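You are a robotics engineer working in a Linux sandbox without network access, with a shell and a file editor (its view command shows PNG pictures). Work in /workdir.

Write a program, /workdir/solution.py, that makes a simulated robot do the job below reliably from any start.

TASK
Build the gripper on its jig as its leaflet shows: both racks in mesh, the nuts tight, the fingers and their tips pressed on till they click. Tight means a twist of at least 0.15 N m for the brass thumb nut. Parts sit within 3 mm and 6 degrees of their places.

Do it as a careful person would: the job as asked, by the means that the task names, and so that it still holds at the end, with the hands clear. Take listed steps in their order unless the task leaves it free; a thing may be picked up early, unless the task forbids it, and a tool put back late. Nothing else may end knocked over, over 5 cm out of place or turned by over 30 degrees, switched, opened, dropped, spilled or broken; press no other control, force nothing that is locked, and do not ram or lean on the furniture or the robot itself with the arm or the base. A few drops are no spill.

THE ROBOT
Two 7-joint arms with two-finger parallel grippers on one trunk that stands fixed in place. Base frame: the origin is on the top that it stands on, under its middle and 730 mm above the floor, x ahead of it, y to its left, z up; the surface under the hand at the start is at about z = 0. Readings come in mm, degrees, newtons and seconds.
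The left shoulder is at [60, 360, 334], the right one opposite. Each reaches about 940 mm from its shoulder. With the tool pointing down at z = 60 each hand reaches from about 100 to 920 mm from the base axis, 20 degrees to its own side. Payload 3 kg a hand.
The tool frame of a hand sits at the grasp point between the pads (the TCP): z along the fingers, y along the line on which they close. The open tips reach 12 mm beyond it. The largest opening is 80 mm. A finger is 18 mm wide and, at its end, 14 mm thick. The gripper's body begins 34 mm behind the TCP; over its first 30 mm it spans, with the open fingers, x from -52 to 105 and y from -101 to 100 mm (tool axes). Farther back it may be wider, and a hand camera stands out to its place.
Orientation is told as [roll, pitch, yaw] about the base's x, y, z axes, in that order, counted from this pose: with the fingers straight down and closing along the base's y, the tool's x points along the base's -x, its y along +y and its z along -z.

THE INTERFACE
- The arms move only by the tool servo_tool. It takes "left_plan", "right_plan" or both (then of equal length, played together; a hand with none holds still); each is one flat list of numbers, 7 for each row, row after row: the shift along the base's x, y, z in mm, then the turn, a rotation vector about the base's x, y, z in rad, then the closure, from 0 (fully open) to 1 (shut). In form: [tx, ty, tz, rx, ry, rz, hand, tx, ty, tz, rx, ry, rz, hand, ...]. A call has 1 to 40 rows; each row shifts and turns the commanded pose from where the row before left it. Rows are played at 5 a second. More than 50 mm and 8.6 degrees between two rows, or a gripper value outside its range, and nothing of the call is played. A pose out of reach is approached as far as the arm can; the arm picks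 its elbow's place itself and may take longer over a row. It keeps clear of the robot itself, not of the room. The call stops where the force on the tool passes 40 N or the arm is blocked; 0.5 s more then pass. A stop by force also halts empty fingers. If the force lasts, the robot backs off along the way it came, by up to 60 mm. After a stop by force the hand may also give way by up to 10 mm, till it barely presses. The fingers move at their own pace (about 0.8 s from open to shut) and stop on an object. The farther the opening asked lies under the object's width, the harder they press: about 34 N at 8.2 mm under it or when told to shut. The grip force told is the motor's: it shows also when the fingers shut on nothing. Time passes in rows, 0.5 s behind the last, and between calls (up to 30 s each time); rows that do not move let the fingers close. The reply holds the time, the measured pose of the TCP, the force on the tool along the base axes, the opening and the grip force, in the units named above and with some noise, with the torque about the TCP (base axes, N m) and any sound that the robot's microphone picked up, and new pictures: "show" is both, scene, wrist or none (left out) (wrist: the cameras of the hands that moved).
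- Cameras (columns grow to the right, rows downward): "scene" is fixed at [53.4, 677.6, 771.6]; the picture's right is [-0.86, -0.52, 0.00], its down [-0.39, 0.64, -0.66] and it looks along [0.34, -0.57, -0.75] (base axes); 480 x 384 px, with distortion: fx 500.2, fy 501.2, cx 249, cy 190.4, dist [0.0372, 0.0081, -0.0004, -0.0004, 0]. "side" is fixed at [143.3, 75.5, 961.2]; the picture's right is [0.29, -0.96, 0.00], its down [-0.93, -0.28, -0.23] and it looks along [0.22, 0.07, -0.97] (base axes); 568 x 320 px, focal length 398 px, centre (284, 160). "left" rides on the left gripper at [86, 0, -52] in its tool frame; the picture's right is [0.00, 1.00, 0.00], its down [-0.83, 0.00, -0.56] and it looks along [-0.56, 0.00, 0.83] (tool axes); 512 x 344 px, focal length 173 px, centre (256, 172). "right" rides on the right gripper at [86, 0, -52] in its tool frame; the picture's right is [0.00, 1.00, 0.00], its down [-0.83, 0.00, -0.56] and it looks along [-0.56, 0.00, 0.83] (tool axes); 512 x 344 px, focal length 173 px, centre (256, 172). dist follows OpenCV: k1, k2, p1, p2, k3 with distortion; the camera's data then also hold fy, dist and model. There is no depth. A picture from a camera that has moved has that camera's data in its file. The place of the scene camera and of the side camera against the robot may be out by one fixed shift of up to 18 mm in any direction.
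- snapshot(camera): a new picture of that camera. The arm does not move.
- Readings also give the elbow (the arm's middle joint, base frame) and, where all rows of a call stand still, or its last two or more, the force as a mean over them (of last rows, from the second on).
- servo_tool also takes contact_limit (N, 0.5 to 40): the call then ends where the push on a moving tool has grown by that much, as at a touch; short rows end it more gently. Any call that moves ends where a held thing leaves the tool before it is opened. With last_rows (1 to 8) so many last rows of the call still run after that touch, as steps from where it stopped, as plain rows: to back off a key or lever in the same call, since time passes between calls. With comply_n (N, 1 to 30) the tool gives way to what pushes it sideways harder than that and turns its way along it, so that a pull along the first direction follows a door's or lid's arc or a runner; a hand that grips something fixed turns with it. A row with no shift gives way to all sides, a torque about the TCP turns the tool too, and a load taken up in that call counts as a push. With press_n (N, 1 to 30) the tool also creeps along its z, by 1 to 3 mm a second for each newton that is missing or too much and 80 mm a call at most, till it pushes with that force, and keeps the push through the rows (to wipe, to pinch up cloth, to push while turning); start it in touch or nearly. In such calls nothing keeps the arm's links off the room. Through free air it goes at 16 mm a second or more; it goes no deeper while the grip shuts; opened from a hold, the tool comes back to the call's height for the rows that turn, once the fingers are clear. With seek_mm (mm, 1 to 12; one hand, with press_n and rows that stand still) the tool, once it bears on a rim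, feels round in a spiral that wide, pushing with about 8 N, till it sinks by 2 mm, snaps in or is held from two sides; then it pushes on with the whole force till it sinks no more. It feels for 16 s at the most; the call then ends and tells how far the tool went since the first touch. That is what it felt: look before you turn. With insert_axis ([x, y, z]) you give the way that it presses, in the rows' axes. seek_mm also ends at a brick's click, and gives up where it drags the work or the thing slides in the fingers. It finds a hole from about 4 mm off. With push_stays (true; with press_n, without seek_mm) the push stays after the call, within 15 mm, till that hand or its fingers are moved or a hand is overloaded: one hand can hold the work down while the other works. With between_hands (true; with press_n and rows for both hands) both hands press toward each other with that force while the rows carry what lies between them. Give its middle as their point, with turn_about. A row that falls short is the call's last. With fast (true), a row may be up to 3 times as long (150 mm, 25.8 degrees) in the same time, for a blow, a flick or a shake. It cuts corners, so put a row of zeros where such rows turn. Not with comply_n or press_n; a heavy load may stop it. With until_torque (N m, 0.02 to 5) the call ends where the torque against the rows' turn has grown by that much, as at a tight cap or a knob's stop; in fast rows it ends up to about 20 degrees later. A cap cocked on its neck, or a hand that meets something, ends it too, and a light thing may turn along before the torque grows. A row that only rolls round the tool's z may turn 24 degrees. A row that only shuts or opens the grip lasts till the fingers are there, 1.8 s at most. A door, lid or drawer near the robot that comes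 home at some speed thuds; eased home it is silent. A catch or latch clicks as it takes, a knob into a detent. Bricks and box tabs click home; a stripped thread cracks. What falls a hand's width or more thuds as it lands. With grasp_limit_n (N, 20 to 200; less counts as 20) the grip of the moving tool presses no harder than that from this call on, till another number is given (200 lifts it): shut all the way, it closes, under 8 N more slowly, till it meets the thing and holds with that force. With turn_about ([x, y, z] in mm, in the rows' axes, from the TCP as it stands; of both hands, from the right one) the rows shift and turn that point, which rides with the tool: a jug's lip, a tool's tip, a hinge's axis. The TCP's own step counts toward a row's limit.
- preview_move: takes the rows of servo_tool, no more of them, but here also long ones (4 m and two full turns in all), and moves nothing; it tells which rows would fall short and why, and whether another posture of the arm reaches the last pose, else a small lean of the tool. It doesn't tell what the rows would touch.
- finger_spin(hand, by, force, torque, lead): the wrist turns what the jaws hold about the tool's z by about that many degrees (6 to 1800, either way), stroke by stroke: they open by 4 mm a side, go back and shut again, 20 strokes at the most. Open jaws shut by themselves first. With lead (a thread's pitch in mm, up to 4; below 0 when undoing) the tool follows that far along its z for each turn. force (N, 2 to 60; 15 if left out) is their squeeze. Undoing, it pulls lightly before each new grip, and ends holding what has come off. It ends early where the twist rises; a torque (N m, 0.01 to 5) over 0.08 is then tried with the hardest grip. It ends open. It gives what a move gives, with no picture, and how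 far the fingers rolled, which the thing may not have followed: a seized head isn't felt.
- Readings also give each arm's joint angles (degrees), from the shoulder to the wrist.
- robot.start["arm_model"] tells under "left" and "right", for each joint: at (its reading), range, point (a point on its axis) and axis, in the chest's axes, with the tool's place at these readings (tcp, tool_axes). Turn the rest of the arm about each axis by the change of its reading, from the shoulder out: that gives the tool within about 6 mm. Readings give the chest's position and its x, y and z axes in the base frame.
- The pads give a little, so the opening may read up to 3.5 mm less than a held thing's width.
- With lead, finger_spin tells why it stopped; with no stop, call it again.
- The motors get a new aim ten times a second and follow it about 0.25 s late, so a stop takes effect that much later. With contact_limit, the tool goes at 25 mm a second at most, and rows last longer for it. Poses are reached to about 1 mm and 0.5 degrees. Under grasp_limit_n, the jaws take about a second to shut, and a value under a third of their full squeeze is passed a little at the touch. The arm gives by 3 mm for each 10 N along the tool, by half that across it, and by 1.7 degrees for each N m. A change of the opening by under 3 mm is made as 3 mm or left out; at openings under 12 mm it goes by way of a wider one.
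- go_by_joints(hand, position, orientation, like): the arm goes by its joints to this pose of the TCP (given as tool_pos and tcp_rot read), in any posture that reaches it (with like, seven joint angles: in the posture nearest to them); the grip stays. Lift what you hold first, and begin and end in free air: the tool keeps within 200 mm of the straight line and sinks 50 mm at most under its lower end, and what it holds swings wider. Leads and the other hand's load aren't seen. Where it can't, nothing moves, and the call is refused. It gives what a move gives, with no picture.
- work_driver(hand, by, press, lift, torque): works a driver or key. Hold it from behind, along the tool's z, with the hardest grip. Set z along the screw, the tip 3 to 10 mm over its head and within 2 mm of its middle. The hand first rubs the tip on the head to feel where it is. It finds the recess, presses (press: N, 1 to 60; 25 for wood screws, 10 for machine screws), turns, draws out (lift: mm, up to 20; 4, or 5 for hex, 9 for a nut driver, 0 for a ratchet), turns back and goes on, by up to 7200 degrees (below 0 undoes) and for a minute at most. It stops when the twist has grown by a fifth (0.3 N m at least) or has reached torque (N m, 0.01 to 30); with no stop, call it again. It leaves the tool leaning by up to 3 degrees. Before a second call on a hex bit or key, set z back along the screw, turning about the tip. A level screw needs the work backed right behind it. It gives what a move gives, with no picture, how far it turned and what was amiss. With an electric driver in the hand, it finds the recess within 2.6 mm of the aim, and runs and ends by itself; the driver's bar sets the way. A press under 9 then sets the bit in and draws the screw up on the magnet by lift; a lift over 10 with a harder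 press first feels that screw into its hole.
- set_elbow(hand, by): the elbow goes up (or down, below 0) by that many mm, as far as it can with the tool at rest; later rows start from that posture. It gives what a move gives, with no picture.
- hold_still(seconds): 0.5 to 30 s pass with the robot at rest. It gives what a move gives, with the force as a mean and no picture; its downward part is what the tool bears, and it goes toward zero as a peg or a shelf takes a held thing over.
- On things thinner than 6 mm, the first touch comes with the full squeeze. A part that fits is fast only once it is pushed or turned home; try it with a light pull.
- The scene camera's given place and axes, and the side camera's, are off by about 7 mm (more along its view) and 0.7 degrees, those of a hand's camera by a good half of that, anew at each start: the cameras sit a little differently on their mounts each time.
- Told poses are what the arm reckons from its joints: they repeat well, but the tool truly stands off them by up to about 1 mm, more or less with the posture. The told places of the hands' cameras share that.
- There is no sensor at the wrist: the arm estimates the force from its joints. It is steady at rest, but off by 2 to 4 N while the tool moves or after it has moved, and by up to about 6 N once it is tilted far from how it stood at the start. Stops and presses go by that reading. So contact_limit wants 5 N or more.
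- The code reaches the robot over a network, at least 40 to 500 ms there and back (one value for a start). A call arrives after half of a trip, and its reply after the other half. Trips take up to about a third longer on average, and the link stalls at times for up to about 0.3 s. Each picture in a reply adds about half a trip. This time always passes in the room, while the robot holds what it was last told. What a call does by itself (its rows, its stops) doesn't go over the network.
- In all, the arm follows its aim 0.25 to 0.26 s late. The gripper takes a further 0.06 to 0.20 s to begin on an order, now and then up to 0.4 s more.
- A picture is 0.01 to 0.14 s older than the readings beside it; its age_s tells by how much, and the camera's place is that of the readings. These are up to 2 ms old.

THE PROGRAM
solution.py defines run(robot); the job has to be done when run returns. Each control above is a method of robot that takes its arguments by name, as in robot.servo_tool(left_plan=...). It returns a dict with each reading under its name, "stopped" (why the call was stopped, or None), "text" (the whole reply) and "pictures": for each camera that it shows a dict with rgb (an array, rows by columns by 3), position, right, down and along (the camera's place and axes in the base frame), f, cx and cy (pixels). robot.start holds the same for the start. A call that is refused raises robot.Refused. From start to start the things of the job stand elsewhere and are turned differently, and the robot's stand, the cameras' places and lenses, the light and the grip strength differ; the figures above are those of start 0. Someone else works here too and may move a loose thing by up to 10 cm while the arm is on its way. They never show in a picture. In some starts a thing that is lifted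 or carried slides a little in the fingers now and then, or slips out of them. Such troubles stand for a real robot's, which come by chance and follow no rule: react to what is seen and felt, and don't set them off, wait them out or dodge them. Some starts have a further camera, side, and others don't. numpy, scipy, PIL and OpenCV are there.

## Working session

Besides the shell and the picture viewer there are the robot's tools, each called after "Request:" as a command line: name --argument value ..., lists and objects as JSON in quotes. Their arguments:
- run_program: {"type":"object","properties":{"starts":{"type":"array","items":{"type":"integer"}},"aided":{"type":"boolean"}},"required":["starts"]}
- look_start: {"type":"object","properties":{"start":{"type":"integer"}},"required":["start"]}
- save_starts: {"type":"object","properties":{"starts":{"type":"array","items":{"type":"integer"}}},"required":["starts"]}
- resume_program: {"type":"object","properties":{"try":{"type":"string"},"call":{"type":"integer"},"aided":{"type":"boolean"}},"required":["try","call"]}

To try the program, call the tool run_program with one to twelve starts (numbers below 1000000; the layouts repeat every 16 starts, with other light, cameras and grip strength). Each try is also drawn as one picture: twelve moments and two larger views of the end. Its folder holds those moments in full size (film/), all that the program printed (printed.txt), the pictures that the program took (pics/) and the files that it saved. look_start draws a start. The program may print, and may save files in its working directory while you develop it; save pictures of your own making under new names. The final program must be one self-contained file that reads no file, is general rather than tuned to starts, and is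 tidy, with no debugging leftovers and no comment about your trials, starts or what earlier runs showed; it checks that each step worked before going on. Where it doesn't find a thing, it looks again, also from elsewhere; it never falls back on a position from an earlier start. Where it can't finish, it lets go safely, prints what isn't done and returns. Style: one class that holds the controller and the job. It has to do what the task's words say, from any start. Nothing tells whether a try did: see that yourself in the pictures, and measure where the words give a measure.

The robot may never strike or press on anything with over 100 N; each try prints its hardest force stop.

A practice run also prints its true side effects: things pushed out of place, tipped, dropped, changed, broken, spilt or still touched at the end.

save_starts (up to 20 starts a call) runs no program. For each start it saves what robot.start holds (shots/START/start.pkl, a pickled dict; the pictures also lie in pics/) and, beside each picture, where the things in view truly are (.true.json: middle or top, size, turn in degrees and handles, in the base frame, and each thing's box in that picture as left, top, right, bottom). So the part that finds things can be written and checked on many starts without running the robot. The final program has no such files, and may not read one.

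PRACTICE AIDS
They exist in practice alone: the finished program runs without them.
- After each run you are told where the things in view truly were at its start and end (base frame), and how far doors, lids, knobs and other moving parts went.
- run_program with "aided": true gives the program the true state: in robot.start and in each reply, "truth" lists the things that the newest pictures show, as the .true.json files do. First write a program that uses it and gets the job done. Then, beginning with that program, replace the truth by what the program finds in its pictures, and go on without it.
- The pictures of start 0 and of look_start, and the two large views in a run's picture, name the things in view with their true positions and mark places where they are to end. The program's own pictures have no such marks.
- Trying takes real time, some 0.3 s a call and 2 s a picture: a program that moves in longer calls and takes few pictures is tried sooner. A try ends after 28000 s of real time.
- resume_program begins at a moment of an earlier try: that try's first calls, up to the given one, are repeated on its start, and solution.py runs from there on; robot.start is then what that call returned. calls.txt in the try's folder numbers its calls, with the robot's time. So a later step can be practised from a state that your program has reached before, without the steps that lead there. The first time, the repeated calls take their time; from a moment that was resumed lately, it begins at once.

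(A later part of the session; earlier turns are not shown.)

```bash
cd /workdir/dev; cat f_job.py
```

```text
    # ------------------------------------------------------------ planning

    def efforts(self, grips, places, chosen, relief, setting=None, gap=RELEASE, floor=0):
        """What it costs to hold a part at the places by the chosen grips, as an array [hand, place, grip].
        `setting` is the part's kind, if it is to be set down on the bench there."""
        exact = (places[:, None] @ grips.tools[chosen]).reshape(-1, 4, 4)
        tools = eased(setting, places, grips.tools[chosen]).reshape(-1, 4, 4) if setting else exact
        openings = np.tile(np.round(grips.widths[chosen] + gap), len(places))
        costs = np.tile(grips.costs[chosen], len(places)) / 2 + (lean_of(tools) / 60) ** 2 + (lean_of(exact) - lean_of(tools)) / 12
        for opening in np.unique(openings):
            costs[openings == opening] += crowding(relief, tools[openings == opening], int(opening), floor)
        result = np.full((2, len(places), len(chosen)), np.inf)
        for row, (hand, side) in zip(result, SIDES.items()):
            across = -side * tools[:, 1, 3]
            own = np.where(across < 480, costs + 3 * ramp(across, 300, 480), np.inf)
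            own[own < np.inf] += awkwardness(self.arms[hand], relief, tools[own < np.inf], 50)
            row[:, chosen] = own.reshape(len(places), -1)
        return result

    def takes(self, part, relief, chosen=None):
        """What it costs to take the part where it lies, as an array [hand, twin, grip]."""
        kind, floor = part.kind, part.pose[2, 3] * (part.pose[2, 2] > 0.99)
        chosen = np.ones_like(kind.grips.final) if chosen is None else chosen
        change = np.array([0.7 * (hand != self.hand) for hand in SIDES])[:, None, None]
        return self.efforts(kind.grips, part.pose @ kind.twins, chosen, relief, gap=GAP, floor=floor) + change + part.demerits

    def places(self):
        """Where each part is to end, by its step's name."""
        places = {'jig': self.built['jig'].pose}
        for name, _, seat, offset in self.steps:
            places[name] = places[seat] @ offset
        return places

    def finished(self, heights, count=None):
        """The map with the first `count` steps' parts drawn in at their places."""
        for name, kind, _, _ in self.steps[:count]:
            draw(heights, kind.body, self.places()[name], 1)
        return heights

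    def free_places(self, part, rests):
        """Poses in which the part could be set down in the rests, at roomy spots of the mat that lie well apart."""
        room = CELL * cv2.distanceTransform(np.uint8(self.mat & (make_relief(self.heights(part)).bare == 0)), cv2.DIST_L2, 3)
        spots = MAP_CORNER + CELL * (np.moveaxis(np.indices(MAP_SIZE), 0, -1) + 0.5)
        away = np.linalg.norm(spots - self.built['jig'].pose[:2, 3] + [80, 0], axis=2)
        cramped = ramp(np.linalg.norm(np.abs(spots) - np.abs(self.arms['left'].points[0, :2]), axis=2), 260, 160)
        merit = np.where(room > part.body.radius + 10, np.minimum(room, 90) - away / 8 - 50 * cramped, -np.inf)
        found = []
        while len(found) < 7 and merit.max() > -np.inf:
            found.append(spots[np.unravel_index(merit.argmax(), MAP_SIZE)])
            merit[np.linalg.norm(spots - found[-1], axis=2) < 80] = -np.inf
        return np.array([shift(*spot, 0) @ turn(EZ, a) @ shift(*-apply(rest, part.body.middle)[:2], 0) @ rest
                         for spot in found for a in range(0, 360, 30) for rest in rests]).reshape(-1, 4, 4)

    def plans(self, part, goal):
        """Ways to take the part, best first: straight to its goal, or else to a spot where a better grip is possible."""
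        kind, grips, relief = part.kind, part.kind.grips, make_relief(self.heights(part))
        fitting = self.efforts(grips, goal @ kind.twins, grips.final, relief)
        onward = fitting.min(1, keepdims=True)
        for hand, twin, grip in cheapest(self.takes(part, relief, np.isfinite(onward).any((0, 1))) + onward, 5):
            twins = kind.twins[[i for i, in cheapest(fitting[hand, :, grip], 3)]]
            yield make_plan(hand, kind.twins[twin], grips, grip, twins=twins)
        taking, (_, holds, sets) = self.takes(part, relief), usable_grips(kind)
        for _ in range(3):
            yield from self.detours(part, taking, onward, relief)
            fit_for = (holds & np.isfinite(onward).any((0, 1))).any(1)
            onward = np.where(sets[fit_for].any(0), 0, np.inf)[None, None]

    def detours(self, part, taking, onward, relief):
        """Plans that set the part down elsewhere, judged also by the grips that could follow there."""
        kind, grips = part.kind, part.kind.grips
        rests, holds, sets = usable_grips(kind)
        wanted, first = np.isfinite(onward).any((0, 1)), taking.min(1, keepdims=True)
        shared = sets & np.isfinite(first).any((0, 1)) & (holds & wanted).any(1, keepdims=True)
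        places = self.free_places(part, rests[shared.any(1)][:3])
        if not len(places):
            return
        chosen = np.isin(np.arange(len(wanted)), cheapest(np.where(shared.any(0), first.min((0, 1)), np.inf), 24))
        setting = first + self.efforts(grips, places, chosen, relief, kind)
        total, twins = np.full_like(setting, np.inf), kind.twins[::kind.folds // 6 or 1]
        for count, (i,) in enumerate(cheapest(setting.min((0, 2)), 120)):
            then = (self.efforts(grips, places[i] @ twins, wanted, relief, gap=GAP) + onward).min((1, 2))
            total[:, i] = setting[:, i] + np.minimum(then, then[::-1] + 0.7)[:, None]
            if count > 22 and np.isfinite(total).any((0, 2)).sum() > 8:
                break
        for hand, grip in cheapest(total.min(1), 4):
            yield make_plan(hand, kind.twins[taking[hand, :, grip].argmin()], grips, grip,
                            spots=[places[i] for i, in cheapest(total[hand, :, grip], 6)])

    def rough_plans(self, part):
        """Plans that only get a part out of a corner: they grip it at any angle, and it turns between the pads."""
        grips = rough_grips(part.kind, part.pose)
        costs = self.efforts(grips, part.pose[None], grips.widths < 80 - GAP, make_relief(self.heights(part)), gap=GAP)
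        for hand, _, grip in cheapest(costs + np.random.default_rng(part.doubts).random(costs.shape), 6):
            yield make_plan(hand, np.eye(4), grips, grip, rough=True)

    def places_for_held(self):
        """Places where the hand could set down what it holds, best first, and last of all where that came from."""
        part, relief = self.held.part, make_relief(self.heights())
        grip = SimpleNamespace(tools=inverse(self.held.pose)[None], widths=np.array([self.held.width]), costs=np.zeros(1))
        places = self.free_places(part, usable_grips(part.kind)[0])
        if len(places):
            costs = self.efforts(grip, places, np.ones(1, bool), relief, part.kind)[list(SIDES).index(self.hand), :, 0]
            yield from (places[i] for i, in cheapest(costs, 8))
        yield self.held.source

    # ------------------------------------------------------------ taking and setting down

    def approach(self, tool, height, opening=None):
        """Goes to `height` over the tool pose by way of a second viewpoint. Returns both pictures, or None."""
        wide, low = make_relief(self.with_margin(self.heights())).wide, raised(tool, height)
        for x, y in ((-50, 20), (0, 50), (0, -50), (0, 0)):
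            aside = shift(*(tool[:2, :2] @ (x, y)), 35) @ low
            aside = raised(aside, max(0, 14 - clearance(wide, aside[None], self.riders(opening))[0]))
            if aside[2, 3] < low[2, 3] + (120 if x or y else 300) and self.travel(aside, [low, tool], opening):
                views = [self.look()]
                self.check_loose(views[0], tool[:3, 3])
                return views + [self.look()] if self.travel(low) else None
        return None

    def check_loose(self, view, point):
        """Notes the loose parts near the point that are no longer where they were. An empty hand stops for that."""
        for part in self.loose:
            if part.pose is not None and np.linalg.norm(part.pose[:2, 3] - point[:2]) < 200:
                hiders = self.things(part) + [(TRUNK, np.eye(4))]
                shown = len(visible_edges(part.body, part.pose, view, hiders + [(part.body, part.pose)])[0])
                pull = stiffness([2, 2, 1, 1, 1, 4])
                if shown > 0.35 * len(part.body.points) and fit_pose(part.body.alone, part.pose, [view], pull, (4, 3, 2), hiders)[1] < 0.3:
                    self.lose(part, part.pose[:3, 3])
                    if not self.held:
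                        raise Trouble('a %s is not where it was' % part.kind.name)

    def refit(self, part, views):
        """Fits a loose part's pose anew. Raises Trouble if it isn't there."""
        part.pose, agreed = fit_lying(part.kind, part.pose, views, (6, 4, 3, 2, 1.5, 1.5), self.things(part))
        if agreed < least_agreement(part):
            self.lose(part, part.pose[:3, 3])
            raise Trouble('a %s is not where it was' % part.kind.name)

    def study(self, part):
        """Looks closely at what the survey can't tell: how a pinion's teeth stand, which way a tip's socket faces."""
        if part.studied or part.kind.name not in ('pinion', 'tip'):
            return
        middle, relief = apply(part.pose, part.body.middle), make_relief(self.heights())
        hands = [hand for hand in (self.hand, *SIDES) if self.vantages(hand, relief, middle, 0, 0, 130)]
        self.use(hands[0] if hands else self.hand)
        views = list(self.look_at(middle, [(0, 0, 130)])) or list(self.look_at(middle, [(0, 20, 170), (180, 20, 170)]))
        if not views:
            raise Trouble("the %s can't be seen from near" % part.kind.name)
        if part.kind.name == 'pinion':
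            self.refit(part, views)
            part.pose = part.pose @ turn(EZ, tooth_turn(views, part.pose))
        else:
            self.find_socket(part, middle, views)
        part.studied = True

    def find_socket(self, part, middle, views):
        """Turns a tip's pose so that its socket is on the side that looks hollow."""
        about, hiders = shift(*part.body.middle), self.things(part)
        guesses = [part.pose @ about @ turn(EX, a) @ inverse(about) for a in (0, 90, 180, 270)]
        floor = apply(part.pose, part.body.hull)[:, 2].min()
        guesses = [raised(p, floor - apply(p, part.body.hull)[:, 2].min()) for p in guesses]
        fits = sorted((fit_lying(part.kind, p, views, (5, 3, 2, 1.5), hiders) for p in guesses), key=lambda fit: -fit[1])
        if fits[0][1] < least_agreement(part):
            self.lose(part, middle)
            raise Trouble('a tip is not where it was')
        merits = []
        for p, agreed in fits:
            wishes = [(np.degrees(np.arctan2(-p[1, 2], -p[0, 2])), 48 if p[2, 2] > -0.5 else 5, 120)] * int(p[2, 2] < 0.5)
            seen = [hollowness(view, fit_lying(part.kind, p, [view], (3, 2, 1.5), hiders)[0], hiders)
                    for view in self.look_at(middle, wishes)]
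            merits.append(next((one for one in seen if one is not None), 0.003) + 0.003 * agreed)
            if merits[-1] > 0.015:
                break
        part.pose = fits[int(np.argmax(merits))][0]

    def take(self, part, plan):
        """Grips the part and lifts it. False if the arm can't get there. A like grip counts as worse from now on."""
        grips, grip, width = part.kind.grips, plan.grip, plan.width
        alike = ramp(np.sum(grips.tools[:, :3, :3] * grip[:3, :3], axis=(1, 2)), 2.85, 3)
        part.demerits[plan.hand] += (0.6 + part.demerits[plan.hand] / 2) * alike
        self.use(list(SIDES)[plan.hand])
        views = self.approach(part.pose @ plan.twin @ grip, 30, width + GAP)
        if not views:
            return False
        self.refit(part, views)
        tool = part.pose @ plan.twin @ grip
        if np.linalg.norm(difference(raised(tool, 30), self.tool()) * [1, 1, 1, 40, 40, 40]) > 16:
            raise Trouble('the %s lies otherwise than thought' % part.kind.name)
        self.move(raised(tool, 30))
        self.settle(raised(tool, 30))
        if self.lower(24, 4, 8) or self.lower(self.tool()[2, 3] - tool[2, 3]):
            self.move(raised(self.aim, 1.5))
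            if self.tool()[2, 3] > tool[2, 3] + 4:
                raise Trouble('the fingers met something over the %s' % part.kind.name)
        slip = difference(np.eye(4), inverse(self.tool()) @ tool) * [1, 0, 1, 0, 1, 0]
        self.set_opening(0)
        if not (4 if plan.rough else width - 4.5) < self.opening() < width + 2.5:
            self.set_opening(width + GAP)
            raise Trouble("the %s wasn't gripped well" % part.kind.name)
        self.held = SimpleNamespace(part=part, pose=nudged(np.eye(4), slip) @ inverse(grip), width=width,
                                    opening=self.opening(), source=part.pose @ plan.twin, down=-tool[2, :3], rough=plan.rough)
        part.pose, part.misses = None, 0
        self.move(raised(self.aim, 15), 5)
        return True

    def refit_held(self, view):
        """Fits the held part's pose in the hand anew. Raises Trouble if it has slid too far, or can't be made out."""
        held, to_tool = self.held, inverse(view.tool)
        riding = SimpleNamespace(**{**vars(view), 'camera': to_tool @ view.camera,
                                    'hiders': [(b, to_tool @ p) for b, p in view.hiders[:-1]]})
        group = [(held.part.body, held.pose)]
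        ray = unit((apply(held.pose, held.part.body.middle) - riding.camera[:3, 3]) * [1, 0, 1])
        pull = stiffness([0.6, 0.3, 0.1, 0.15, 0.15, 0.4], np.array([np.cross(EY, ray), EY, ray]).T)
        downs = unit(np.array([held.down, -view.tool[2, :3]]) * [1, 0, 1])
        slides = [shift(*far * down) for down in downs[downs @ ray < 0.9] for far in range(4, 22)]
        slide = max(slides, key=lambda p: agreement([edge_equations(group, p, riding, 1.5)]), default=np.eye(4))
        (change, agreed), (slide, better) = (fit_pose(group, p, [riding], pull, (3, 2, 1.5, 1.5), sway=0.02)
                                             for p in (np.eye(4), slide))
        slid = better > max(agreed + 0.08, 0.35)
        held.pose = (slide if slid else change) @ held.pose
        firm = better > 0.6 and apply(held.pose, held.part.body.hull)[:, 2].min() < (3 if held.part.kind.press else 8)
        if not firm if slid else agreed < 0.3:
            raise Trouble('the %s has slid in the fingers' % held.part.kind.name)

    def release(self):
        """Lets go of the held part where it is."""
        held, self.held = self.held, None
        held.part.pose = self.tool() @ held.pose
        self.set_opening(held.width + RELEASE)

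    def set_down(self, spots=()):
        """Sets the held part down on the bench, at one of the spots if the arm gets there."""
        part, grip, source, rough = self.held.part, inverse(self.held.pose), self.held.source, self.held.rough
< truncated lines 235-264 >
...the assembly has grown to where they are wanted."""
        for part in self.loose:
            count = max(i for i, step in enumerate(self.steps) if step[1] is part.kind)
            if part.pose is not None and self.from_jig(part) < 200:
                if self.takes(part, make_relief(self.finished(self.heights(part), count))).min() == np.inf:
                    yield part

    # ------------------------------------------------------------ fitting

    def refit_assembly(self, views, seat=None, newest=None):
        """Fits all that is built and can't slide as one, and then the seat of the next part and the jaws by themselves."""
        jaws = [part for names in JAWS for part in self.jaw(names)]
        group, pull = self.assembly(newest, *jaws), stiffness([1.5, 1.5, 1.5, 0.3, 0.3, 0.5])
        hiders = [(part.body, part.pose) for part in [newest, *jaws] if part]
        self.move_assembly(fit_pose(group, self.jig_as_seen[self.hand], views, pull, (3, 2, 1.5, 1.5), hiders)[0])
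        if seat and all(seat is not other for other in (self.built['jig'], *jaws)):
            seat.pose, _ = fit_seated(seat, seat.pose, views, self.things(seat))
        for names in JAWS * bool(jaws):
            jaw, places = self.jaw(names), self.places()
            group = [(part.body, inverse(places[names[0]]) @ places[name]) for part, name in zip(jaw, names)]
            p, _ = fit_jaw(group, places[names[0]], jaw[0].pose, views, self.things(*jaw))
            for part, (_, offset) in zip(jaw, group):
                part.pose = p @ offset

    def jaw(self, names):
        """A rack and what sits on it, once the cover holds the racks in."""
        return [self.built[name] for name in names if name in self.built and 'cover' in self.built]

    def slide(self, rack):
        """How far the rack of that name stands from its place, along its length."""
        return (inverse(self.places()[rack]) @ self.built[rack].pose)[0, 3]

    def tool_over(self, place, height):
        return place @ shift(0, 0, height) @ inverse(self.held.pose)

    def height_over(self, place):
        return (inverse(place) @ self.tool() @ self.held.pose)[2, 3]

    def sink(self, place, height, step):
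        """Lowers the held part along its seat's axis to that height. Tells whether it touched before."""
        goal = shift(*place[:3, 2] * min(height - self.height_over(place), -0.1)) @ self.aim
        return bool(self.play(line(self.aim, goal, step), contact_limit=6))

    def push(self, place, force, **options):
        self.play([], 10, press_n=force, insert_axis=(-place[:3, 2]).tolist(), **options)

    def line_up(self, seat, offset, views):
        """Brings the held part just over its place, going by the pictures. Returns that place."""
        entry = self.held.part.kind.entry
        self.refit_held(views[-1])
        self.refit_assembly(views, seat)
        self.move(self.tool_over(seat.pose @ offset, entry + 20), 10)
        if self.sink(seat.pose @ offset, entry + 5, 3):
            raise Trouble('the %s met something over its place' % self.held.part.kind.name)
        self.play([], 2)
        views = [views[0], self.look()]
        self.refit_held(views[-1])
        self.refit_assembly(views, seat)
        self.settle(self.tool_over(seat.pose @ offset, entry + 5))
        return seat.pose @ offset

    def insert(self, place):
        """Lets the held part down into its place, feeling for the way in where it catches. Tells whether it is in."""
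        kind, self.clicked = self.held.part.kind, False
        deep = 7.2 if kind.name == 'nut' else kind.entry - 5 if kind.press else 1.8
        if not any(self.sink(place, height, step) for height, step in ((kind.entry - 3, 1.2), (3, 2.5), (-3.5, 1.2))):
            return self.clicked
        for force, width in ((8, 3), (12, 4))[:1 if kind.press else 2]:
            if self.height_over(place) > deep:
                self.push(place, force, seek_mm=width)
        if not -4.5 < self.height_over(place) <= deep + (kind.name == 'nut'):
            return False
        for force in (kind.press, 30) * bool(kind.press):
            if not self.clicked:
                self.push(place, force)
                self.push(place, 4)
        return self.clicked or not kind.press

    def roll_to(self, angle, **options):
        """Turns the hand about its own axis till its last joint stands at that angle from its middle."""
        arm = self.arms[self.hand]
        now = self.reading[self.hand + '_joint angles'][6] - np.degrees(arm.low[6] + arm.high[6]) / 2
        by = angle - now * np.sign(arm.axes[6] @ arm.tool[:3, 2])
        count = int(abs(by) / 23) + 1
        return self.play([self.aim @ turn(EZ, by * (i + 1) / count) for i in range(count)], 1, **options)

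    def start_thread(self, place):
        """Gives the held nut its first turn. One that has sunk down the stud without meeting a thread is upside down."""
        if self.height_over(place) < 2:
            over = shift(*2 * NUT.middle) @ turn(EX, 180)
            self.held.pose, self.held.source = self.held.pose @ over, self.held.source @ over
            raise Trouble('the nut is upside down')
        self.roll_to(STROKE / 2)

    def reach_over(self, nut):
        """Brings the open fingers over a nut that stands on its stud. False if the arm can't get there."""
        for a in (0, 90, 180, 270):
            views = self.approach(pose(nut.pose[:3, 3] + 18 * EZ) @ turn(EZ, a) @ DOWN, 30, 27)
            if views:
                self.refit(nut, views)
                return True
        return False

    def tighten(self, nut, place):
        """Runs the nut down its stud, and on till the pads have slipped on it for some strokes."""
        height, hard = place[2, 3] + 21.7, 0
        for stroke in range(20):
            self.set_opening(27)
            self.roll_to(-STROKE / 2)
            upright = Rotation.align_vectors([-place[:3, 2]], [self.aim[:3, 2]])[0].as_matrix() @ self.aim[:3, :3]
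            self.settle(pose((*nut.pose[:2, 3], self.tool()[2, 3]), upright))
            rise = height - self.tool()[2, 3]
            if abs(rise) > 0.6 and self.play(line(self.aim, raised(self.aim, rise), 3), contact_limit=8):
                raise Trouble('the fingers met something over the nut')
            self.set_opening(0)
            if self.opening() < 15:
                break
            hard = hard + 1 if 'torque' in str(self.roll_to(STROKE / 2, until_torque=TIGHT)) else 0
            if hard:
                self.roll_to(STROKE / 2)
            if hard >= 4 and stroke >= 10:
                break
        self.set_opening(27)
        self.roll_to(0)
        if not hard:
            raise Trouble("the nut didn't come tight")

    def fit(self, name, seat, offset, twins):
        """Fits the held part on its seat and lets go. False if the arm can't get there or the part won't go in."""
        part = self.held.part
        for twin in [*twins, *twins][:3]:
            views = self.approach(self.tool_over(seat.pose @ offset @ twin, 0), part.kind.entry + 20)
            if views and self.insert(self.line_up(seat, offset @ twin, views)):
                if part.kind.name == 'nut':
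                    self.start_thread(seat.pose @ offset)
                self.release()
                return self.finish(name, part, seat, offset)
            if views:
                self.back_out(part.kind.entry + 10)
                part.studied = False
        return False

    def finish(self, name, part, seat, offset):
        """Tightens the part if it is a nut, lifts the open hand off it and checks it."""
        if part.kind.name == 'nut':
            self.tighten(part, seat.pose @ offset)
        self.back_out()
        self.confirm(name, part, seat, offset)
        return True

    def confirm(self, name, part, seat, offset):
        """Counts the part as built if it is seen to sit on its seat. Else it counts as loose, and Trouble is raised."""
        self.built[name], self.loose = part, [other for other in self.loose if other is not part]
        if not self.sits(part, seat, offset):
            self.loose.append(self.built.pop(name))
            raise Trouble("the %s doesn't sit in its place" % name)

    def sits(self, part, seat, offset):
        """Looks whether a part sits on its seat, if need be also from elsewhere."""
        views, heights = [], np.arange(0, part.kind.entry + 3, 3)
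        around = self.look_at(apply(seat.pose @ offset, part.body.middle), [(bearing, 40, 150) for bearing in (180, 270, 90)])
        for view in chain([self.look()], around):
            views.append(view)
            self.refit_assembly(views, seat, part)
            goal = seat.pose @ offset
            part.pose, agreed = fit_seated(part, goal, views, self.things(part), heights if len(views) > 1 else (0,))
            error = difference(np.eye(4), inverse(goal) @ part.pose)
            if agreed > 0.45 and np.linalg.norm(error[int(part.kind.play[0] > 1):3]) < 2.5:
                return True
        if agreed < 0.35:
            self.lose(part, goal[:3, 3])
        return agreed >= 0.35 and abs(error[2]) < (6 if part.kind.press else 2)

    def centre_jaws(self):
        """Measures where the racks have slid to, and draws one back by its tip. Done when both are in place."""
        middle = apply(self.built['jig'].pose, (0, 0, 100))
        self.refit_assembly(list(self.look_at(middle, [(180, 15, 170), (180, 45, 150)])) or [self.look()])
        rack, _, tip = max(JAWS, key=lambda names: abs(self.slide(names[0])))
        places, slid = self.places(), self.slide(rack)
        if abs(slid) < 1.5:
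            return True
        for a in (0, 180):
            tool = pose(apply(self.built[tip].pose, (0, 0, 16)), (places[tip] @ turn(EZ, a) @ DOWN)[:3, :3])
            if self.travel(raised(tool, 30), [tool], 36):
                self.settle(raised(tool, 30))
                if not self.lower(30, 3):
                    self.set_opening(22)
                    self.play(line(self.aim, shift(*-slid * places[rack][:3, 0]) @ self.aim, 1.5), 2, contact_limit=15)
                self.set_opening(36)
                self.back_out()
                return False
        self.use(next(hand for hand in SIDES if hand != self.hand))
        return False

    # ------------------------------------------------------------ the job

    def persist(self, work, tries):
        """Does the work till it tells that it is done. After a trouble the hand backs out and is emptied."""
        for _ in range(tries):
            try:
                self.free_arm()
                if self.held:
                    self.set_down()
                if self.lost_at is not None:
                    self.find_again()
                if work():
                    return True
            except (Trouble, self.robot.Refused) as trouble:
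                print('Trying again: %s.' % trouble)
                self.back_out()
        return False

    def back_out(self, height=30):
        self.aim = self.tool()
        with suppress(Trouble):
            self.play(line(self.aim, raised(self.aim, height), 10), 2)

    def make_room(self):
        """Moves aside a part that the assembly would hem in. Done when there is none that can be moved."""
        return not any(self.move_aside(part) for part in self.hemmed_in())

    def work_on(self, name, kind, seat, offset):
        """Brings a part of the kind a move nearer to its place. Done when it sits there."""
        if all(part.pose is None for part in self.loose if part.kind is kind):
            self.find_again()
        goal, placed = seat.pose @ offset, [part for part in self.loose if part.pose is not None]
        parts = sorted((part for part in placed if part.kind is kind),
                       key=lambda part: (self.from_jig(part) > 70, part.demerits.max() > 2.5))
        for part in parts:
            off = apply(part.pose, part.body.middle) - apply(goal, part.body.middle)
            if np.linalg.norm(off * [0.5, 0.5, 1]) < 1.9 and not kind.press and kind.name != 'nut':
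                self.confirm(name, part, seat, offset)
                return True
            part.misses += 1
            if part.misses % 3 == 0:
                self.lose(part, part.pose[:3, 3])
                raise Trouble("the %s can't be taken as it seems to lie" % kind.name)
            on_stud = kind.name == 'nut' and np.linalg.norm(off[:2]) < 3.5 and off[2] < 10
            if on_stud and part.misses < 5 and self.reach_over(part):
                return self.finish(name, part, seat, offset)
            self.study(part)
            for plan in chain(self.rough_plans(part) if part.misses > 4 else (), self.plans(part, goal)):
                if self.take(part, plan):
                    if self.fit(name, seat, offset, plan.twins):
                        return True
                    self.set_down(plan.spots)
                    return False
        for part, other in product(parts, placed):
            if 0 < np.linalg.norm(other.pose[:2, 3] - part.pose[:2, 3]) < 150:
                with_it, without = (self.takes(part, make_relief(self.heights(*gone))) for gone in ([part], [part, other]))
                if np.isfinite(without).sum() > np.isfinite(with_it).sum() and self.move_aside(other):
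                    return False
        if any(self.move_aside(part) for part in parts):
            return False
        for part in parts:
            self.lose(part, part.pose[:3, 3])
        raise Trouble('no way to take a %s' % kind.name if parts else 'no %s was found' % kind.name)

    def advance(self):
        """Works on the first step that isn't done. Pinion and racks are checked anew as long as no cover holds them."""
        for name, kind, seat, offset in self.steps:
            if name not in self.built:
                if name == 'second rack' and abs(self.slide('first rack')) > 1.5:
                    offset = offset @ shift(self.slide('first rack'), 0, 0)
                return self.work_on(name, kind, self.built[seat], offset)
            if kind.name in ('pinion', 'rack') and 'first rack' in self.built and 'cover' not in self.built:
                self.confirm(name, self.built[name], self.built[seat], offset)
        return True

    def build(self):
        try:
            self.survey()
            self.persist(self.make_room, 6)
            if all(self.persist(self.advance, 24) for _ in 2 * self.steps):
                if not self.persist(self.centre_jaws, 8):
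                    self.remarks.append('the racks may have slid from their places')
        except (Trouble, self.robot.Refused) as trouble:
            print('Giving up: %s.' % trouble)
        self.persist(lambda: self.park() or True, 2)
        self.remarks += ["the %s isn't fitted" % name for name, *_ in self.steps if name not in self.built]
        print('Not done: %s.' % '; '.join(self.remarks) if self.remarks else 'The gripper is built.')


def run(robot):
    GripperBuilder(robot).build()
```

```bash
cd /workdir/dev; sed -n 228,270p f_job.py; cat c_vision.py
```

```text
        held, self.held = self.held, None
        held.part.pose = self.tool() @ held.pose
        self.set_opening(held.width + RELEASE)

    def set_down(self, spots=()):
        """Sets the held part down on the bench, at one of the spots if the arm gets there."""
        part, grip, source, rough = self.held.part, inverse(self.held.pose), self.held.source, self.held.rough
        for place in chain(spots, self.places_for_held()):
            tool = eased(part.kind, place[None], grip[None])[0, 0]
            if self.travel(raised(tool, 22), [tool, raised(tool, 70)]):
                if self.lower(16, 2.5) or self.lower(10, 1.2, 5):
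                    self.move(raised(self.aim, 0.5))
                self.release()
                self.back_out()
                foot = part.body.hull[apply(part.pose, part.body.hull)[:, 2].argmin()]
                part.pose = shift(*(apply(part.pose, foot) - apply(place, foot))[:2], 0) @ place
                part.studied &= source[2, :3] @ place[2, :3] > 0.99
                if rough:
                    self.lose(part, part.pose[:3, 3])
                return
        raise Trouble('no place to set the %s down' % part.kind.name)

    def move_aside(self, part):
        """Takes a part to a spot where it is out of the way, and within reach to the end. Tells whether it did."""
        self.study(part)
        taking, relief = self.takes(part, make_relief(self.heights(part))), make_relief(self.finished(self.heights(part)))
        for plan in chain(self.detours(part, taking, np.zeros_like(part.demerits), relief), self.rough_plans(part)):
            if self.take(part, plan):
                self.set_down(plan.spots)
                return True
        return False

    def from_jig(self, part):
        return np.linalg.norm(part.pose[:2, 3] - self.built['jig'].pose[:2, 3])

    def hemmed_in(self):
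        """The loose parts that no hand could take once the assembly has grown to where they are wanted."""
        for part in self.loose:
            count = max(i for i, step in enumerate(self.steps) if step[1] is part.kind)
            if part.pose is not None and self.from_jig(part) < 200:
                if self.takes(part, make_relief(self.finished(self.heights(part), count))).min() == np.inf:
                    yield part



# ---------------------------------------------------------------- pictures

def told_place(picture):
    u, _, vt = np.linalg.svd(np.array([picture['right'], picture['down'], picture['along']], float).T)
    return pose(picture['position'], u @ vt)


def make_view(picture, mount, tool, opening):
    """A hand camera's picture, with the hand's own fingers as things that hide the rest."""
    told, rgb = told_place(picture), np.asarray(picture['rgb'])
    hiders = [(JAW, tool @ turn(EZ, a) @ shift(0, opening / 2, 0)) for a in (0, 180)] + [(PALM, tool)]
    return SimpleNamespace(told=told, camera=told @ mount, tool=tool, f=float(picture['f']), rgb=rgb, hiders=hiders,
                           centre=np.array([picture['cx'], picture['cy']]) - 0.5,
                           image=cv2.GaussianBlur(np.sqrt(rgb.astype(np.float32) + 4), (0, 0), 0.5))


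def project(view, points):
    local = apply(inverse(view.camera), points)
    return local[..., :2] / np.maximum(local[..., 2:], 1e-3) * view.f + view.centre


def in_picture(view, pixels, border=4):
    size = np.array(view.rgb.shape[1::-1]) - 1
    return np.all((pixels > border) & (pixels < size - border), axis=-1)


def unhidden(view, points, hiders):
    eye = view.camera[:3, 3]
    seen = np.ones(len(points), bool)
    for b, p in hiders:
        rays = points - eye
        to_middle = apply(p, b.middle) - eye
        near = seen & (np.linalg.norm(np.cross(unit(rays), to_middle), axis=1) < b.radius)
        if near.any():
            hit = first_hit(b, apply(inverse(p), eye), rays[near] @ p[:3, :3])
            seen[near] = hit > 1 - 0.7 / np.linalg.norm(rays[near], axis=1)
    return seen


def visible_edges(b, p, view, hiders):
    """Points on the body's edges that the view shows: in space, in the picture, and the edge's normal there."""
    points, tangents = outline_of_rounds(b, apply(inverse(p), view.camera[:3, 3]))
    points, tangents = apply(p, np.r_[b.points, points]), np.r_[b.tangents, tangents] @ p[:3, :3].T
    pixels = project(view, points)
    keep = in_picture(view, pixels) & (np.abs(np.sum(unit(points - view.camera[:3, 3]) * tangents, axis=1)) < 0.96)
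    keep[keep] = unhidden(view, points[keep], [*view.hiders, *hiders])
    along = unit(project(view, points[keep] + 0.5 * tangents[keep]) - pixels[keep])
    return points[keep], pixels[keep], along[:, ::-1] * [-1, 1]


def sample(image, pixels, method=cv2.INTER_LINEAR):
    pixels = np.asarray(pixels, np.float32)
    return cv2.remap(image, pixels[..., 0], pixels[..., 1], method, borderMode=cv2.BORDER_REPLICATE)


def find_edges(view, pixels, normals, window):
    """For each pixel, how far along its normal the likeliest edge lies, and how clear that edge is (0 to 1)."""
    steps = np.arange(-window - 1, window + 1.01, 0.5)
    line = pixels[:, None] + steps[:, None] * normals[:, None]
    side = 0.8 * normals[:, None, ::-1] * [1, -1]
    left, middle, right = (sample(view.image, line + k * side, cv2.INTER_CUBIC) for k in (-1, 0, 1))
    profile = (left + middle + right) / 3
    slope = np.linalg.norm(profile[:, 2:] - profile[:, :-2], axis=2)
    askew = np.linalg.norm(left - right, axis=2)[:, 2:-2] / 1.6
    before, here, after = slope[:, :-2], slope[:, 1:-1], slope[:, 2:]
    clarity = np.clip((here - 1.2 * askew - 0.12) / 0.6, 0, 1) * (here >= after) * (here > before)
    merit = clarity * np.minimum(here, 3) ** 0.3 * np.exp(-0.5 * (steps[2:-2] / (0.6 * window)) ** 2)
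    at = np.arange(len(pixels)), merit.argmax(1)
    bend = np.minimum(before[at] - 2 * here[at] + after[at], -1e-6)
    return steps[2:-2][at[1]] + np.clip(0.25 * (before[at] - after[at]) / bend, -0.25, 0.25), clarity[at]


def edge_equations(group, p, view, window, hiders=()):
    """Rows that tie a step of a group's pose, and one of the camera's mount, to the offsets of the edges found."""
    bodies = [(b, p @ offset) for b, offset in group]
    points, pixels, normals = map(np.concatenate, zip(*(visible_edges(*one, view, [*bodies, *hiders]) for one in bodies)))
    if not len(points):
        return np.zeros((0, 12)), np.zeros(0), np.zeros(0)
    local = apply(inverse(view.camera), points)
    inner = np.c_[normals, -np.sum(normals * local[:, :2], axis=1) / local[:, 2]] * view.f / local[:, 2:]
    outer = inner @ view.camera[:3, :3].T
    rows = np.c_[outer, np.cross(points - p[:3, 3], outer), -inner, -np.cross(local, inner)]
    return (rows, *find_edges(view, pixels, normals, window))


def robust_step(equations, pull, offset, window, sway=0.35):
    """Least squares over views that each may stand `sway` mm off, with a prior `pull` towards `offset`."""
    step, slack = np.zeros(len(pull)), [np.zeros(3)] * len(equations)
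    for _ in range(5):
        normal, side, parts = pull.copy(), pull @ offset, []
        for (rows, offsets, clarity), s in zip(equations, slack):
            rows, moves = rows[:, :len(pull)], rows[:, :3]
            weight = 2 * clarity / (1 + ((offsets - rows @ step - moves @ s) / (0.27 * window)) ** 2)
            own = np.linalg.inv(moves.T @ (moves * weight[:, None]) + np.eye(3) / sway ** 2)
            shared, own_side = rows.T @ (moves * weight[:, None]), moves.T @ (weight * offsets)
            normal += rows.T @ (rows * weight[:, None]) - shared @ own @ shared.T
            side += rows.T @ (weight * offsets) - shared @ own @ own_side
            parts.append((own, shared, own_side))
        step = np.linalg.solve(normal, side)
        slack = [own @ (own_side - shared.T @ step) for own, shared, own_side in parts]
    return step


def agreement(equations, within=0.9):
    """The share of a body's visible edges that the pictures bear out."""
    found = np.concatenate([np.minimum(2 * clarity, 1) * (np.abs(offsets) < within) for _, offsets, clarity in equations])
    return found.sum() / (len(found) + 6)


def stiffness(spread, axes=np.eye(3)):
    """A prior for a pose step from its spreads along and about the given axes (mm, degrees)."""
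    frame = np.kron(np.eye(2), axes)
    return frame @ np.diag(np.r_[spread[:3], np.radians(spread[3:])] ** -2.0) @ frame.T


def fit_pose(group, start, views, pull, windows=(4, 3, 2, 1.5, 1.5), hiders=(), sway=0.3):
    """The pose near `start` at which the edges of a group of bodies lie on those of the pictures, and their agreement."""
    p = start
    for window in windows:
        equations = [edge_equations(group, p, view, window, hiders) for view in views]
        p = nudged(p, robust_step(equations, pull, difference(p, start), window, sway))
    return p, agreement([edge_equations(group, p, view, 1.5, hiders) for view in views])


def fit_mount(group, start, views, mount):
    """Fits a group's pose and the way the camera sits on the hand together. Returns both, and their agreement."""
    p, pull = start, block_diag(stiffness([8, 8, 1.5, 0.3, 0.3, 4]), stiffness([3, 3, 7, 0.4, 0.4, 0.4]))
    for window in (8, 6, 4, 3, 2, 1.5, 1.5, 1.5):
        for view in views:
            view.camera = view.told @ mount
        equations = [edge_equations(group, p, view, window) for view in views]
        step = robust_step(equations, pull, np.r_[difference(p, start), difference(mount, np.eye(4))], window)
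        p, mount = nudged(p, step[:6]), mount @ nudged(np.eye(4), step[6:])
    return p, mount, agreement(equations)
```

```bash
cd /workdir/dev; cat x_debug.py sv2.py s8.py s6.py; cat ../rep.sh; grep -n "passed its limit" ../runs/042_start90/log.txt | cut -c1-400
```

```text
# ================= DEBUG (development only)
import pickle, time, traceback
np.set_printoptions(precision=1, suppress=True, linewidth=200)
LOG = open('log.txt', 'w')
CENTRE = {'motor': ('gear motor', (0, 0, 31.5)), 'housing': ('motor housing', (0, 0, 17.5)), 'guide': ('rack guide', (0, 0, 7)), 'pinion': ('brass pinion', (0, 0, 12)), 'cover': ('slotted cover', (0, 0, 3)), 'rack': ('toothed rack', (0, 0, 16)), 'nut': ('brass thumb nut', (0, 0, 8)), 'finger': ('gripper finger', (0, -8.8, 31)), 'tip': ('rubber fingertip', (0, 0, 11))}
def log(*a): print(*a, file=LOG, flush=True)
def d6(d): return np.r_[d[:3], np.degrees(d[3:])]
import re
def terse(text):
    lines = [l for l in text.split('\n') if l and not l.startswith(('left_', 'right_', 'chest', 'clock', 'Pictures', 'pictures', 'left joints', 'right joints', 'stops so far', '  left', '  right', 'truth'))]
    t = re.sub(r"(left|right) joints allow a turn[^\]]*\]|stops so far: \d+, the hardest at \d+ N|; the commanded[^\n]*", '', ' '.join(lines))
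    return t.replace('the force on the tool changed by as much as was asked', 'touch').replace(' (left hand)', '').replace(' (right hand)', '').strip()
class Spy:
    def __init__(s, robot): s.r, s.start, s.Refused, s.n, s.truth, s.B = robot, robot.start, robot.Refused, 0, None, None
    def __getattr__(s, name):
        def call(**k):
            s.n += 1
            r = getattr(s.r, name)(**k)
            if r.get('truth'): s.truth = r['truth']
            opts = {a: b for a, b in k.items() if 'plan' not in a and a not in ('insert_axis', 'hand', 'contact_limit')}
            extra = terse(r['text'])
            if name == 'preview_move':
                if 'fall short' in r['text']: log(f'   #{s.n} preview', r['text'][:110].replace('\n', ' '))
            elif name != 'snapshot' and (opts or extra) and not (extra.endswith('touch') and not opts):
                h = s.B.hand
                log(f'   #{s.n}', *opts.values(), 'z', r[h + '_tool_pos'][2], 'F', r[h + '_ft_force'], 'w', r[h + '_gripper_width'], '|', extra[:300])
            return r
        return call
G = GripperBuilder
def wrap(name, after):
    f = getattr(G, name)
    def g(self, *a, **k):
        before = {'held': self.held.pose.copy() if self.held else None, 'jig': self.built['jig'].pose.copy() if self.built else None, 'p': [getattr(x, 'pose', None) for x in a if isinstance(x, SimpleNamespace)]}
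        r = f(self, *a, **k); after(self, r, before, *a, **k); return r
    setattr(G, name, g)
def vs_truth(B, kind, p):
    T = [t for t in B.robot.truth or [] if t['name'] == CENTRE[kind.name][0]]
    if not T or p is None: return ''
    c = apply(p, CENTRE[kind.name][1]); t = min(T, key=lambda t: np.linalg.norm(c - t['centre']))
    return f"est-true {c - t['centre']} yaw {np.degrees(np.arctan2(p[1, 0], p[0, 0])):.1f}/{t['yaw']} tilt {np.degrees(np.arccos(p[2, 2].clip(-1, 1))):.1f}/{t['tilt']}"
NV = [0]
def dump(B, v, *_):
    v.n = NV[0]; NV[0] += 1
    pickle.dump({'rgb': v.rgb, 'told': v.told, 'camera': v.camera, 'tool': v.tool, 'f': v.f, 'centre': v.centre, 'opening': B.opening(), 'truth': B.robot.truth, 'hand': B.hand,
                 'things': [(getattr(getattr(t, 'kind', None), 'name', 'jig'), t.pose, t in B.built.values() if False else any(t is u for u in B.built.values())) for t in [*B.built.values(), *B.loose] if t.pose is not None],
                 'held': (B.held.part.kind.name, B.held.pose) if B.held else None}, open(f'view_{v.n:03d}.pkl', 'wb'))
wrap('look', dump)
_fit_pose = fit_pose
LAST = [0, 0]
def fit_pose(*a, **k):
    r = _fit_pose(*a, **k); LAST[:] = round(float(r[1]), 2), LAST[0]; return r
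_fit_seated = fit_seated
def fit_seated(*a):
    r = _fit_seated(*a); LAST[0] = round(float(r[1]), 2); return r
wrap('calibrate', lambda B, r, b: log('calibrate', B.hand, d6(difference(np.eye(4), B.mounts[B.hand])), 'jig', d6(difference(turn(EZ, 90), B.built['jig'].pose))))
wrap('survey', lambda B, r, b: log('survey missing', [p.kind.name for p in B.loose if p.pose is None], f'#{B.robot.n}'))
wrap('refit', lambda B, r, b, part, views: log('  refit', part.kind.name, f'v{views[-1].n}', d6(difference(b['p'][0], part.pose)), LAST[0], vs_truth(B, part.kind, part.pose)))
wrap('study', lambda B, r, b, part: b['p'][0] is not part.pose and log('  study', part.kind.name, f'v{NV[0] - 1}', vs_truth(B, part.kind, part.pose)))
wrap('take', lambda B, r, b, part, plan: r and log('  take', r, plan.hand, 'ROUGH' * plan.rough, 'lean', lean_of(B.tool()).round(), 'w', B.opening(), 'spot', [p[:2, 3].round() for p in plan.spots[:1]], f'#{B.robot.n}'))
wrap('refit_held', lambda B, r, b, view: log('  held', f'v{view.n}', d6(difference(b['held'], B.held.pose)), LAST[1], LAST[0], vs_truth(B, B.held.part.kind, view.tool @ B.held.pose)))
wrap('refit_assembly', lambda B, r, b, views, seat=None, newest=None: seat and log('  assembly', d6(difference(B.jig_as_seen[B.hand], B.built['jig'].pose)), *(['seat', d6(difference(B.built['jig'].pose @ inverse(b['jig']) @ b['p'][0], seat.pose))] if seat is not B.built['jig'] else []), LAST[0]))
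wrap('sink', lambda B, r, b, place, *a: log('    sink', a, r, 'at', d6(difference(np.eye(4), inverse(place) @ B.tool() @ B.held.pose))))
wrap('push', lambda B, r, b, place, *a, **k: log('    push', a, 'at', d6(difference(np.eye(4), inverse(place) @ B.tool() @ B.held.pose))))
wrap('sits', lambda B, r, b, part, seat, offset: log('  confirm', r, f'v{NV[0] - 1}', part.pose is not None and d6(difference(seat.pose @ offset, part.pose)), LAST[0], vs_truth(B, part.kind, part.pose)))
wrap('work_on', lambda B, r, b, name, *a: r and log('DONE', name, f"#{B.robot.n} t={B.reading['clock']} cpu={time.process_time():.0f}"))
wrap('find_again', lambda B, r, b: log('find_again missing', [p.kind.name for p in B.loose if p.pose is None], f'v{NV[0] - 1} #{B.robot.n}'))
wrap('tell_rest', lambda B, r, b, part, least: log('  rest', part.kind.name, *(['none'] if part.pose is None else [part.pose[:3, 3].round(), part.pose[2, :3].round(2), vs_truth(B, part.kind, part.pose)]), f'v{NV[0] - 1}'))
wrap('find_on_assembly', lambda B, r, b: log('  rest on assembly, missing', [p.kind.name for p in B.missing()], f'v{NV[0] - 1}'))
_tumbled = fit_tumbled
def fit_tumbled(kind, *a):
    r = _tumbled(kind, *a); log('  rest tumbled', kind.name, r[0][:3, 3].round(), r[0][2, :3].round(2), round(float(r[1]), 2)); return r
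wrap('approach', lambda B, r, b, *a: r and lean_of(B.tool()) < 25 and abs(B.reading[B.hand + '_joint angles'][4]) > 90 and log('  FLIPPED', B.reading[B.hand + '_joint angles']))
wrap('lose', lambda B, r, b, part, point: log('  lose', part.kind.name, point.round(), 'from jig', (point - B.built['jig'].pose[:3, 3])[:2].round()))
wrap('set_down', lambda B, r, b, *a: log('  set_down', B.tool()[:3, 3].round(), f'#{B.robot.n}'))
wrap('tighten', lambda B, r, b, *a: log('  tighten', r, f'#{B.robot.n}'))
wrap('centre_jaws', lambda B, r, b: log('centre', r, f'v{NV[0] - 1} #{B.robot.n}', [(d6(difference(np.eye(4), inverse(B.places()[n]) @ B.built[n].pose)), vs_truth(B, B.built[n].kind, B.built[n].pose)) for n in ('first rack', 'second rack')]))
SHUT = [0, 0]
def shut(B, r, b, width):
    if width == 0: SHUT[:] = B.opening(), B.tool()[2, 3]
wrap('set_opening', shut)
_print = print
def print(*a, **k):
    _print(*a, **k)
    if not k: log('PRINT', *a, f'v{NV[0] - 1}', 'agreed', LAST[0], *(SHUT if 'gripped' in str(a) else ()))
_shade = hollowness
def hollowness(*a):
    r = _shade(*a); log('    shade', r); return r
def run(robot):
    spy = Spy(robot); spy.B = B = G(spy)
    try: B.build()
    except Exception: log(traceback.format_exc()); print(traceback.format_exc()[-500:])
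# sv2.py RUN n[:half] ...   crops of dumped views round the TCP with the program's overlay
from lab import *
KB={'jig':JIG,'motor':MOTOR,'housing':HOUSING,'guide':GUIDE,'pinion':PINION,'rack':RACK,'cover':COVER,'nut':NUT,'finger':FINGER,'tip':TIP}
def load(run,n):
    p=pickle.load(open(glob.glob(f'/workdir/runs/{run}*/view_{n:03d}.pkl')[0],'rb'))
    v=SimpleNamespace(told=p['told'],camera=p['camera'],tool=p['tool'],f=p['f'],rgb=p['rgb'],centre=p['centre'],image=cv2.GaussianBlur(np.sqrt(p['rgb'].astype(np.float32)+4),(0,0),.5),
      hiders=[(JAW,p['tool']@turn(EZ,a)@shift(0,p['opening']/2,0)) for a in (0,180)]+[(PALM,p['tool'])],truth=p['truth'],n=n,held=p['held'],things=p['things'],opening=p['opening'])
    return v
if __name__=='__main__':
  ims=[]; plain=os.environ.get('PLAIN')
  for a in sys.argv[2:]:
    n,*h=a.split(':'); v=load(sys.argv[1],int(n)); half=float(h[0]) if h else 60; dz=float(h[1]) if len(h)>1 else 25
    items=[] if plain else ([(KB[v.held[0]],v.tool@v.held[1])] if v.held else [])+[(KB[k],p) for k,p,b in v.things if k in os.environ.get("K","").split(",")]
    if half==0: im=cv2.resize(np.ascontiguousarray(v.rgb[...,::-1]),(500,336)); im=cv2.copyMakeBorder(im,82,82,0,0,0)
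    else: im=overlay(v,items,apply(v.tool,(0,0,dz)),half,500)
    cv2.putText(im,str(n),(5,20),0,.7,(255,255,255),2); ims.append(im)
  cv2.imwrite('../v/a.png',grid(ims,3))
# s8.py RUN VIEW : builder state at a view, offline (helper)
from s6 import *
def full_state(run,n):
    v=load(run,n); state(v)
    p=pickle.load(open(glob.glob(f'/workdir/runs/{run}*/view_{n:03d}.pkl')[0],'rb'))
    B.hand=p['hand']; B.aim=v.tool; B.ground[:]=0
    j=postures(B.arms[B.hand],v.tool[None])[0][0]
    B.reading=dict(B.reading); B.reading[B.hand+'_joint angles']=np.degrees(j); B.reading[B.hand+'_gripper_width']=p['opening']
    return v
def show(p): return f"{p[:3,3]} z{p[:3,2].round(2).tolist()} x{p[:3,0].round(2).tolist()}"
if __name__=='__main__':
    v=full_state('038_start72',131); relief=make_relief(B.heights())
    middle=apply(B.built['jig'].pose,(0,0,100)); print(B.hand)
    for t in B.vantages(B.hand,relief,middle,180,45,150)[:2]:
        print('vantage',show(t))
        for c in B.routes(t,B.riders(80)):
            for p in c: print('   ',show(p),clearance(relief.bare,p[None],hand_points(80)))
            break
# s6.py RUNS: jaw refits offline against the truth
import subprocess; subprocess.run('cat a_geom.py b_parts.py c_vision.py c_search.py d_arm.py d_kinds.py e_motion.py f_job.py > /tmp/cur.py',shell=True)
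import sys,glob,pickle,os,time; sys.path.insert(0,'/tmp')
from cur import *
from sv2 import load,KB
np.set_printoptions(precision=1,suppress=True,linewidth=200)
B=GripperBuilder(SimpleNamespace(start=pickle.load(open('/workdir/shots/0/start.pkl','rb'))))
KINDS={k.name:k for _,k,_,_ in B.steps}
CENTRE = {'rack': ('toothed rack', (0, 0, 16)), 'finger': ('gripper finger', (0, -8.8, 31)), 'tip': ('rubber fingertip', (0, 0, 11)),'cover': ('slotted cover', (0, 0, 3))}
def err(v,k,p):
    c=apply(p,CENTRE[k][1]); T=[t for t in v.truth if t['name']==CENTRE[k][0]]
    if not T: return np.full(3,np.nan)
    t=min(T,key=lambda t:np.linalg.norm(c-t['centre'])); e=c-t['centre']
    return e if np.linalg.norm(e)<30 else np.full(3,np.nan)
def state(v):
    names=iter(s[0] for s in B.steps); B.built={}; B.loose=[]
    for k,p,b in v.things:
        t=SimpleNamespace(body=KB[k],pose=p,kind=KINDS.get(k))
        if k=='jig': B.built['jig']=t; B.jig_as_seen={'left':p}
        elif b: B.built[next(names)]=t
        else: B.loose.append(t)
if __name__=='__main__':
  R=[]
  for d in sorted(sum((glob.glob(f'/workdir/runs/{r}*') for r in sys.argv[1:]),[])):
    run=os.path.basename(d); N=len(glob.glob(d+'/view_*.pkl')); V=[]
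    for n in range(N):
        try: V.append(load(run,n))
        except Exception: V.append(None)
    n=0; count=0
    while n<N-3:
        vs=V[n:n+3]
        if all(v and v.held and v.held[0] in('tip','finger') for v in vs) and count<6:
            count+=1
            for v in vs: v.hiders.append((KB[v.held[0]],v.tool@v.held[1]))
            state(vs[0]); k=vs[0].held[0]; seatname=('second' if 'first '+k in B.built else 'first')+(' rack' if k=='finger' else ' finger')
            t0=time.time(); B.refit_assembly(vs[:2],B.built[seatname]); B.refit_assembly([vs[0],vs[2]],B.built[seatname]); t0=time.time()-t0
            sk=seatname.split()[1]; new=err(vs[2],sk,B.built[seatname].pose); held=err(vs[2],k,vs[2].tool@vs[2].held[1])
            nxt=V[n+3]; old=np.full(3,np.nan)
            state(vs[2]); old=err(vs[2],sk,B.built[seatname].pose)
            print(run,n+2,seatname,'old',old-held,'new',new-held,f'{t0:.1f}s'); R.append(np.r_[old-held,new-held]); n+=3
        else: n+=1
  R=np.array(R); print(np.sqrt(np.nanmean(R**2,0)).round(2).tolist(), np.nanmedian(abs(R),0).round(2).tolist())
#!/bin/sh
# rep.sh RUNPREFIX : troubles of each run
for d in /workdir/runs/$1*; do echo "== $(basename $d) done $(grep -c ^DONE $d/log.txt) $(grep ^DONE $d/log.txt | tail -1 | grep -o 't=.*')"; grep -E "^(PRINT|DROP |Traceback|  lose|  rest|  FLIP|.*Error)|passed its limit|heard: pop|ROUGH|out of reach" $d/log.txt | sed 's/PRINT Trying again://; s/agreed//; s/  */ /g' | cut -c1-${W:-130} | uniq | head -${N:-16}; done
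239:   #988 z 168.8 F [-3.3, 0.7, 0.1] w 79.7 | stopped in row 16: the force on the tool passed its limit at 115 N (the readings are from after the stop)
```

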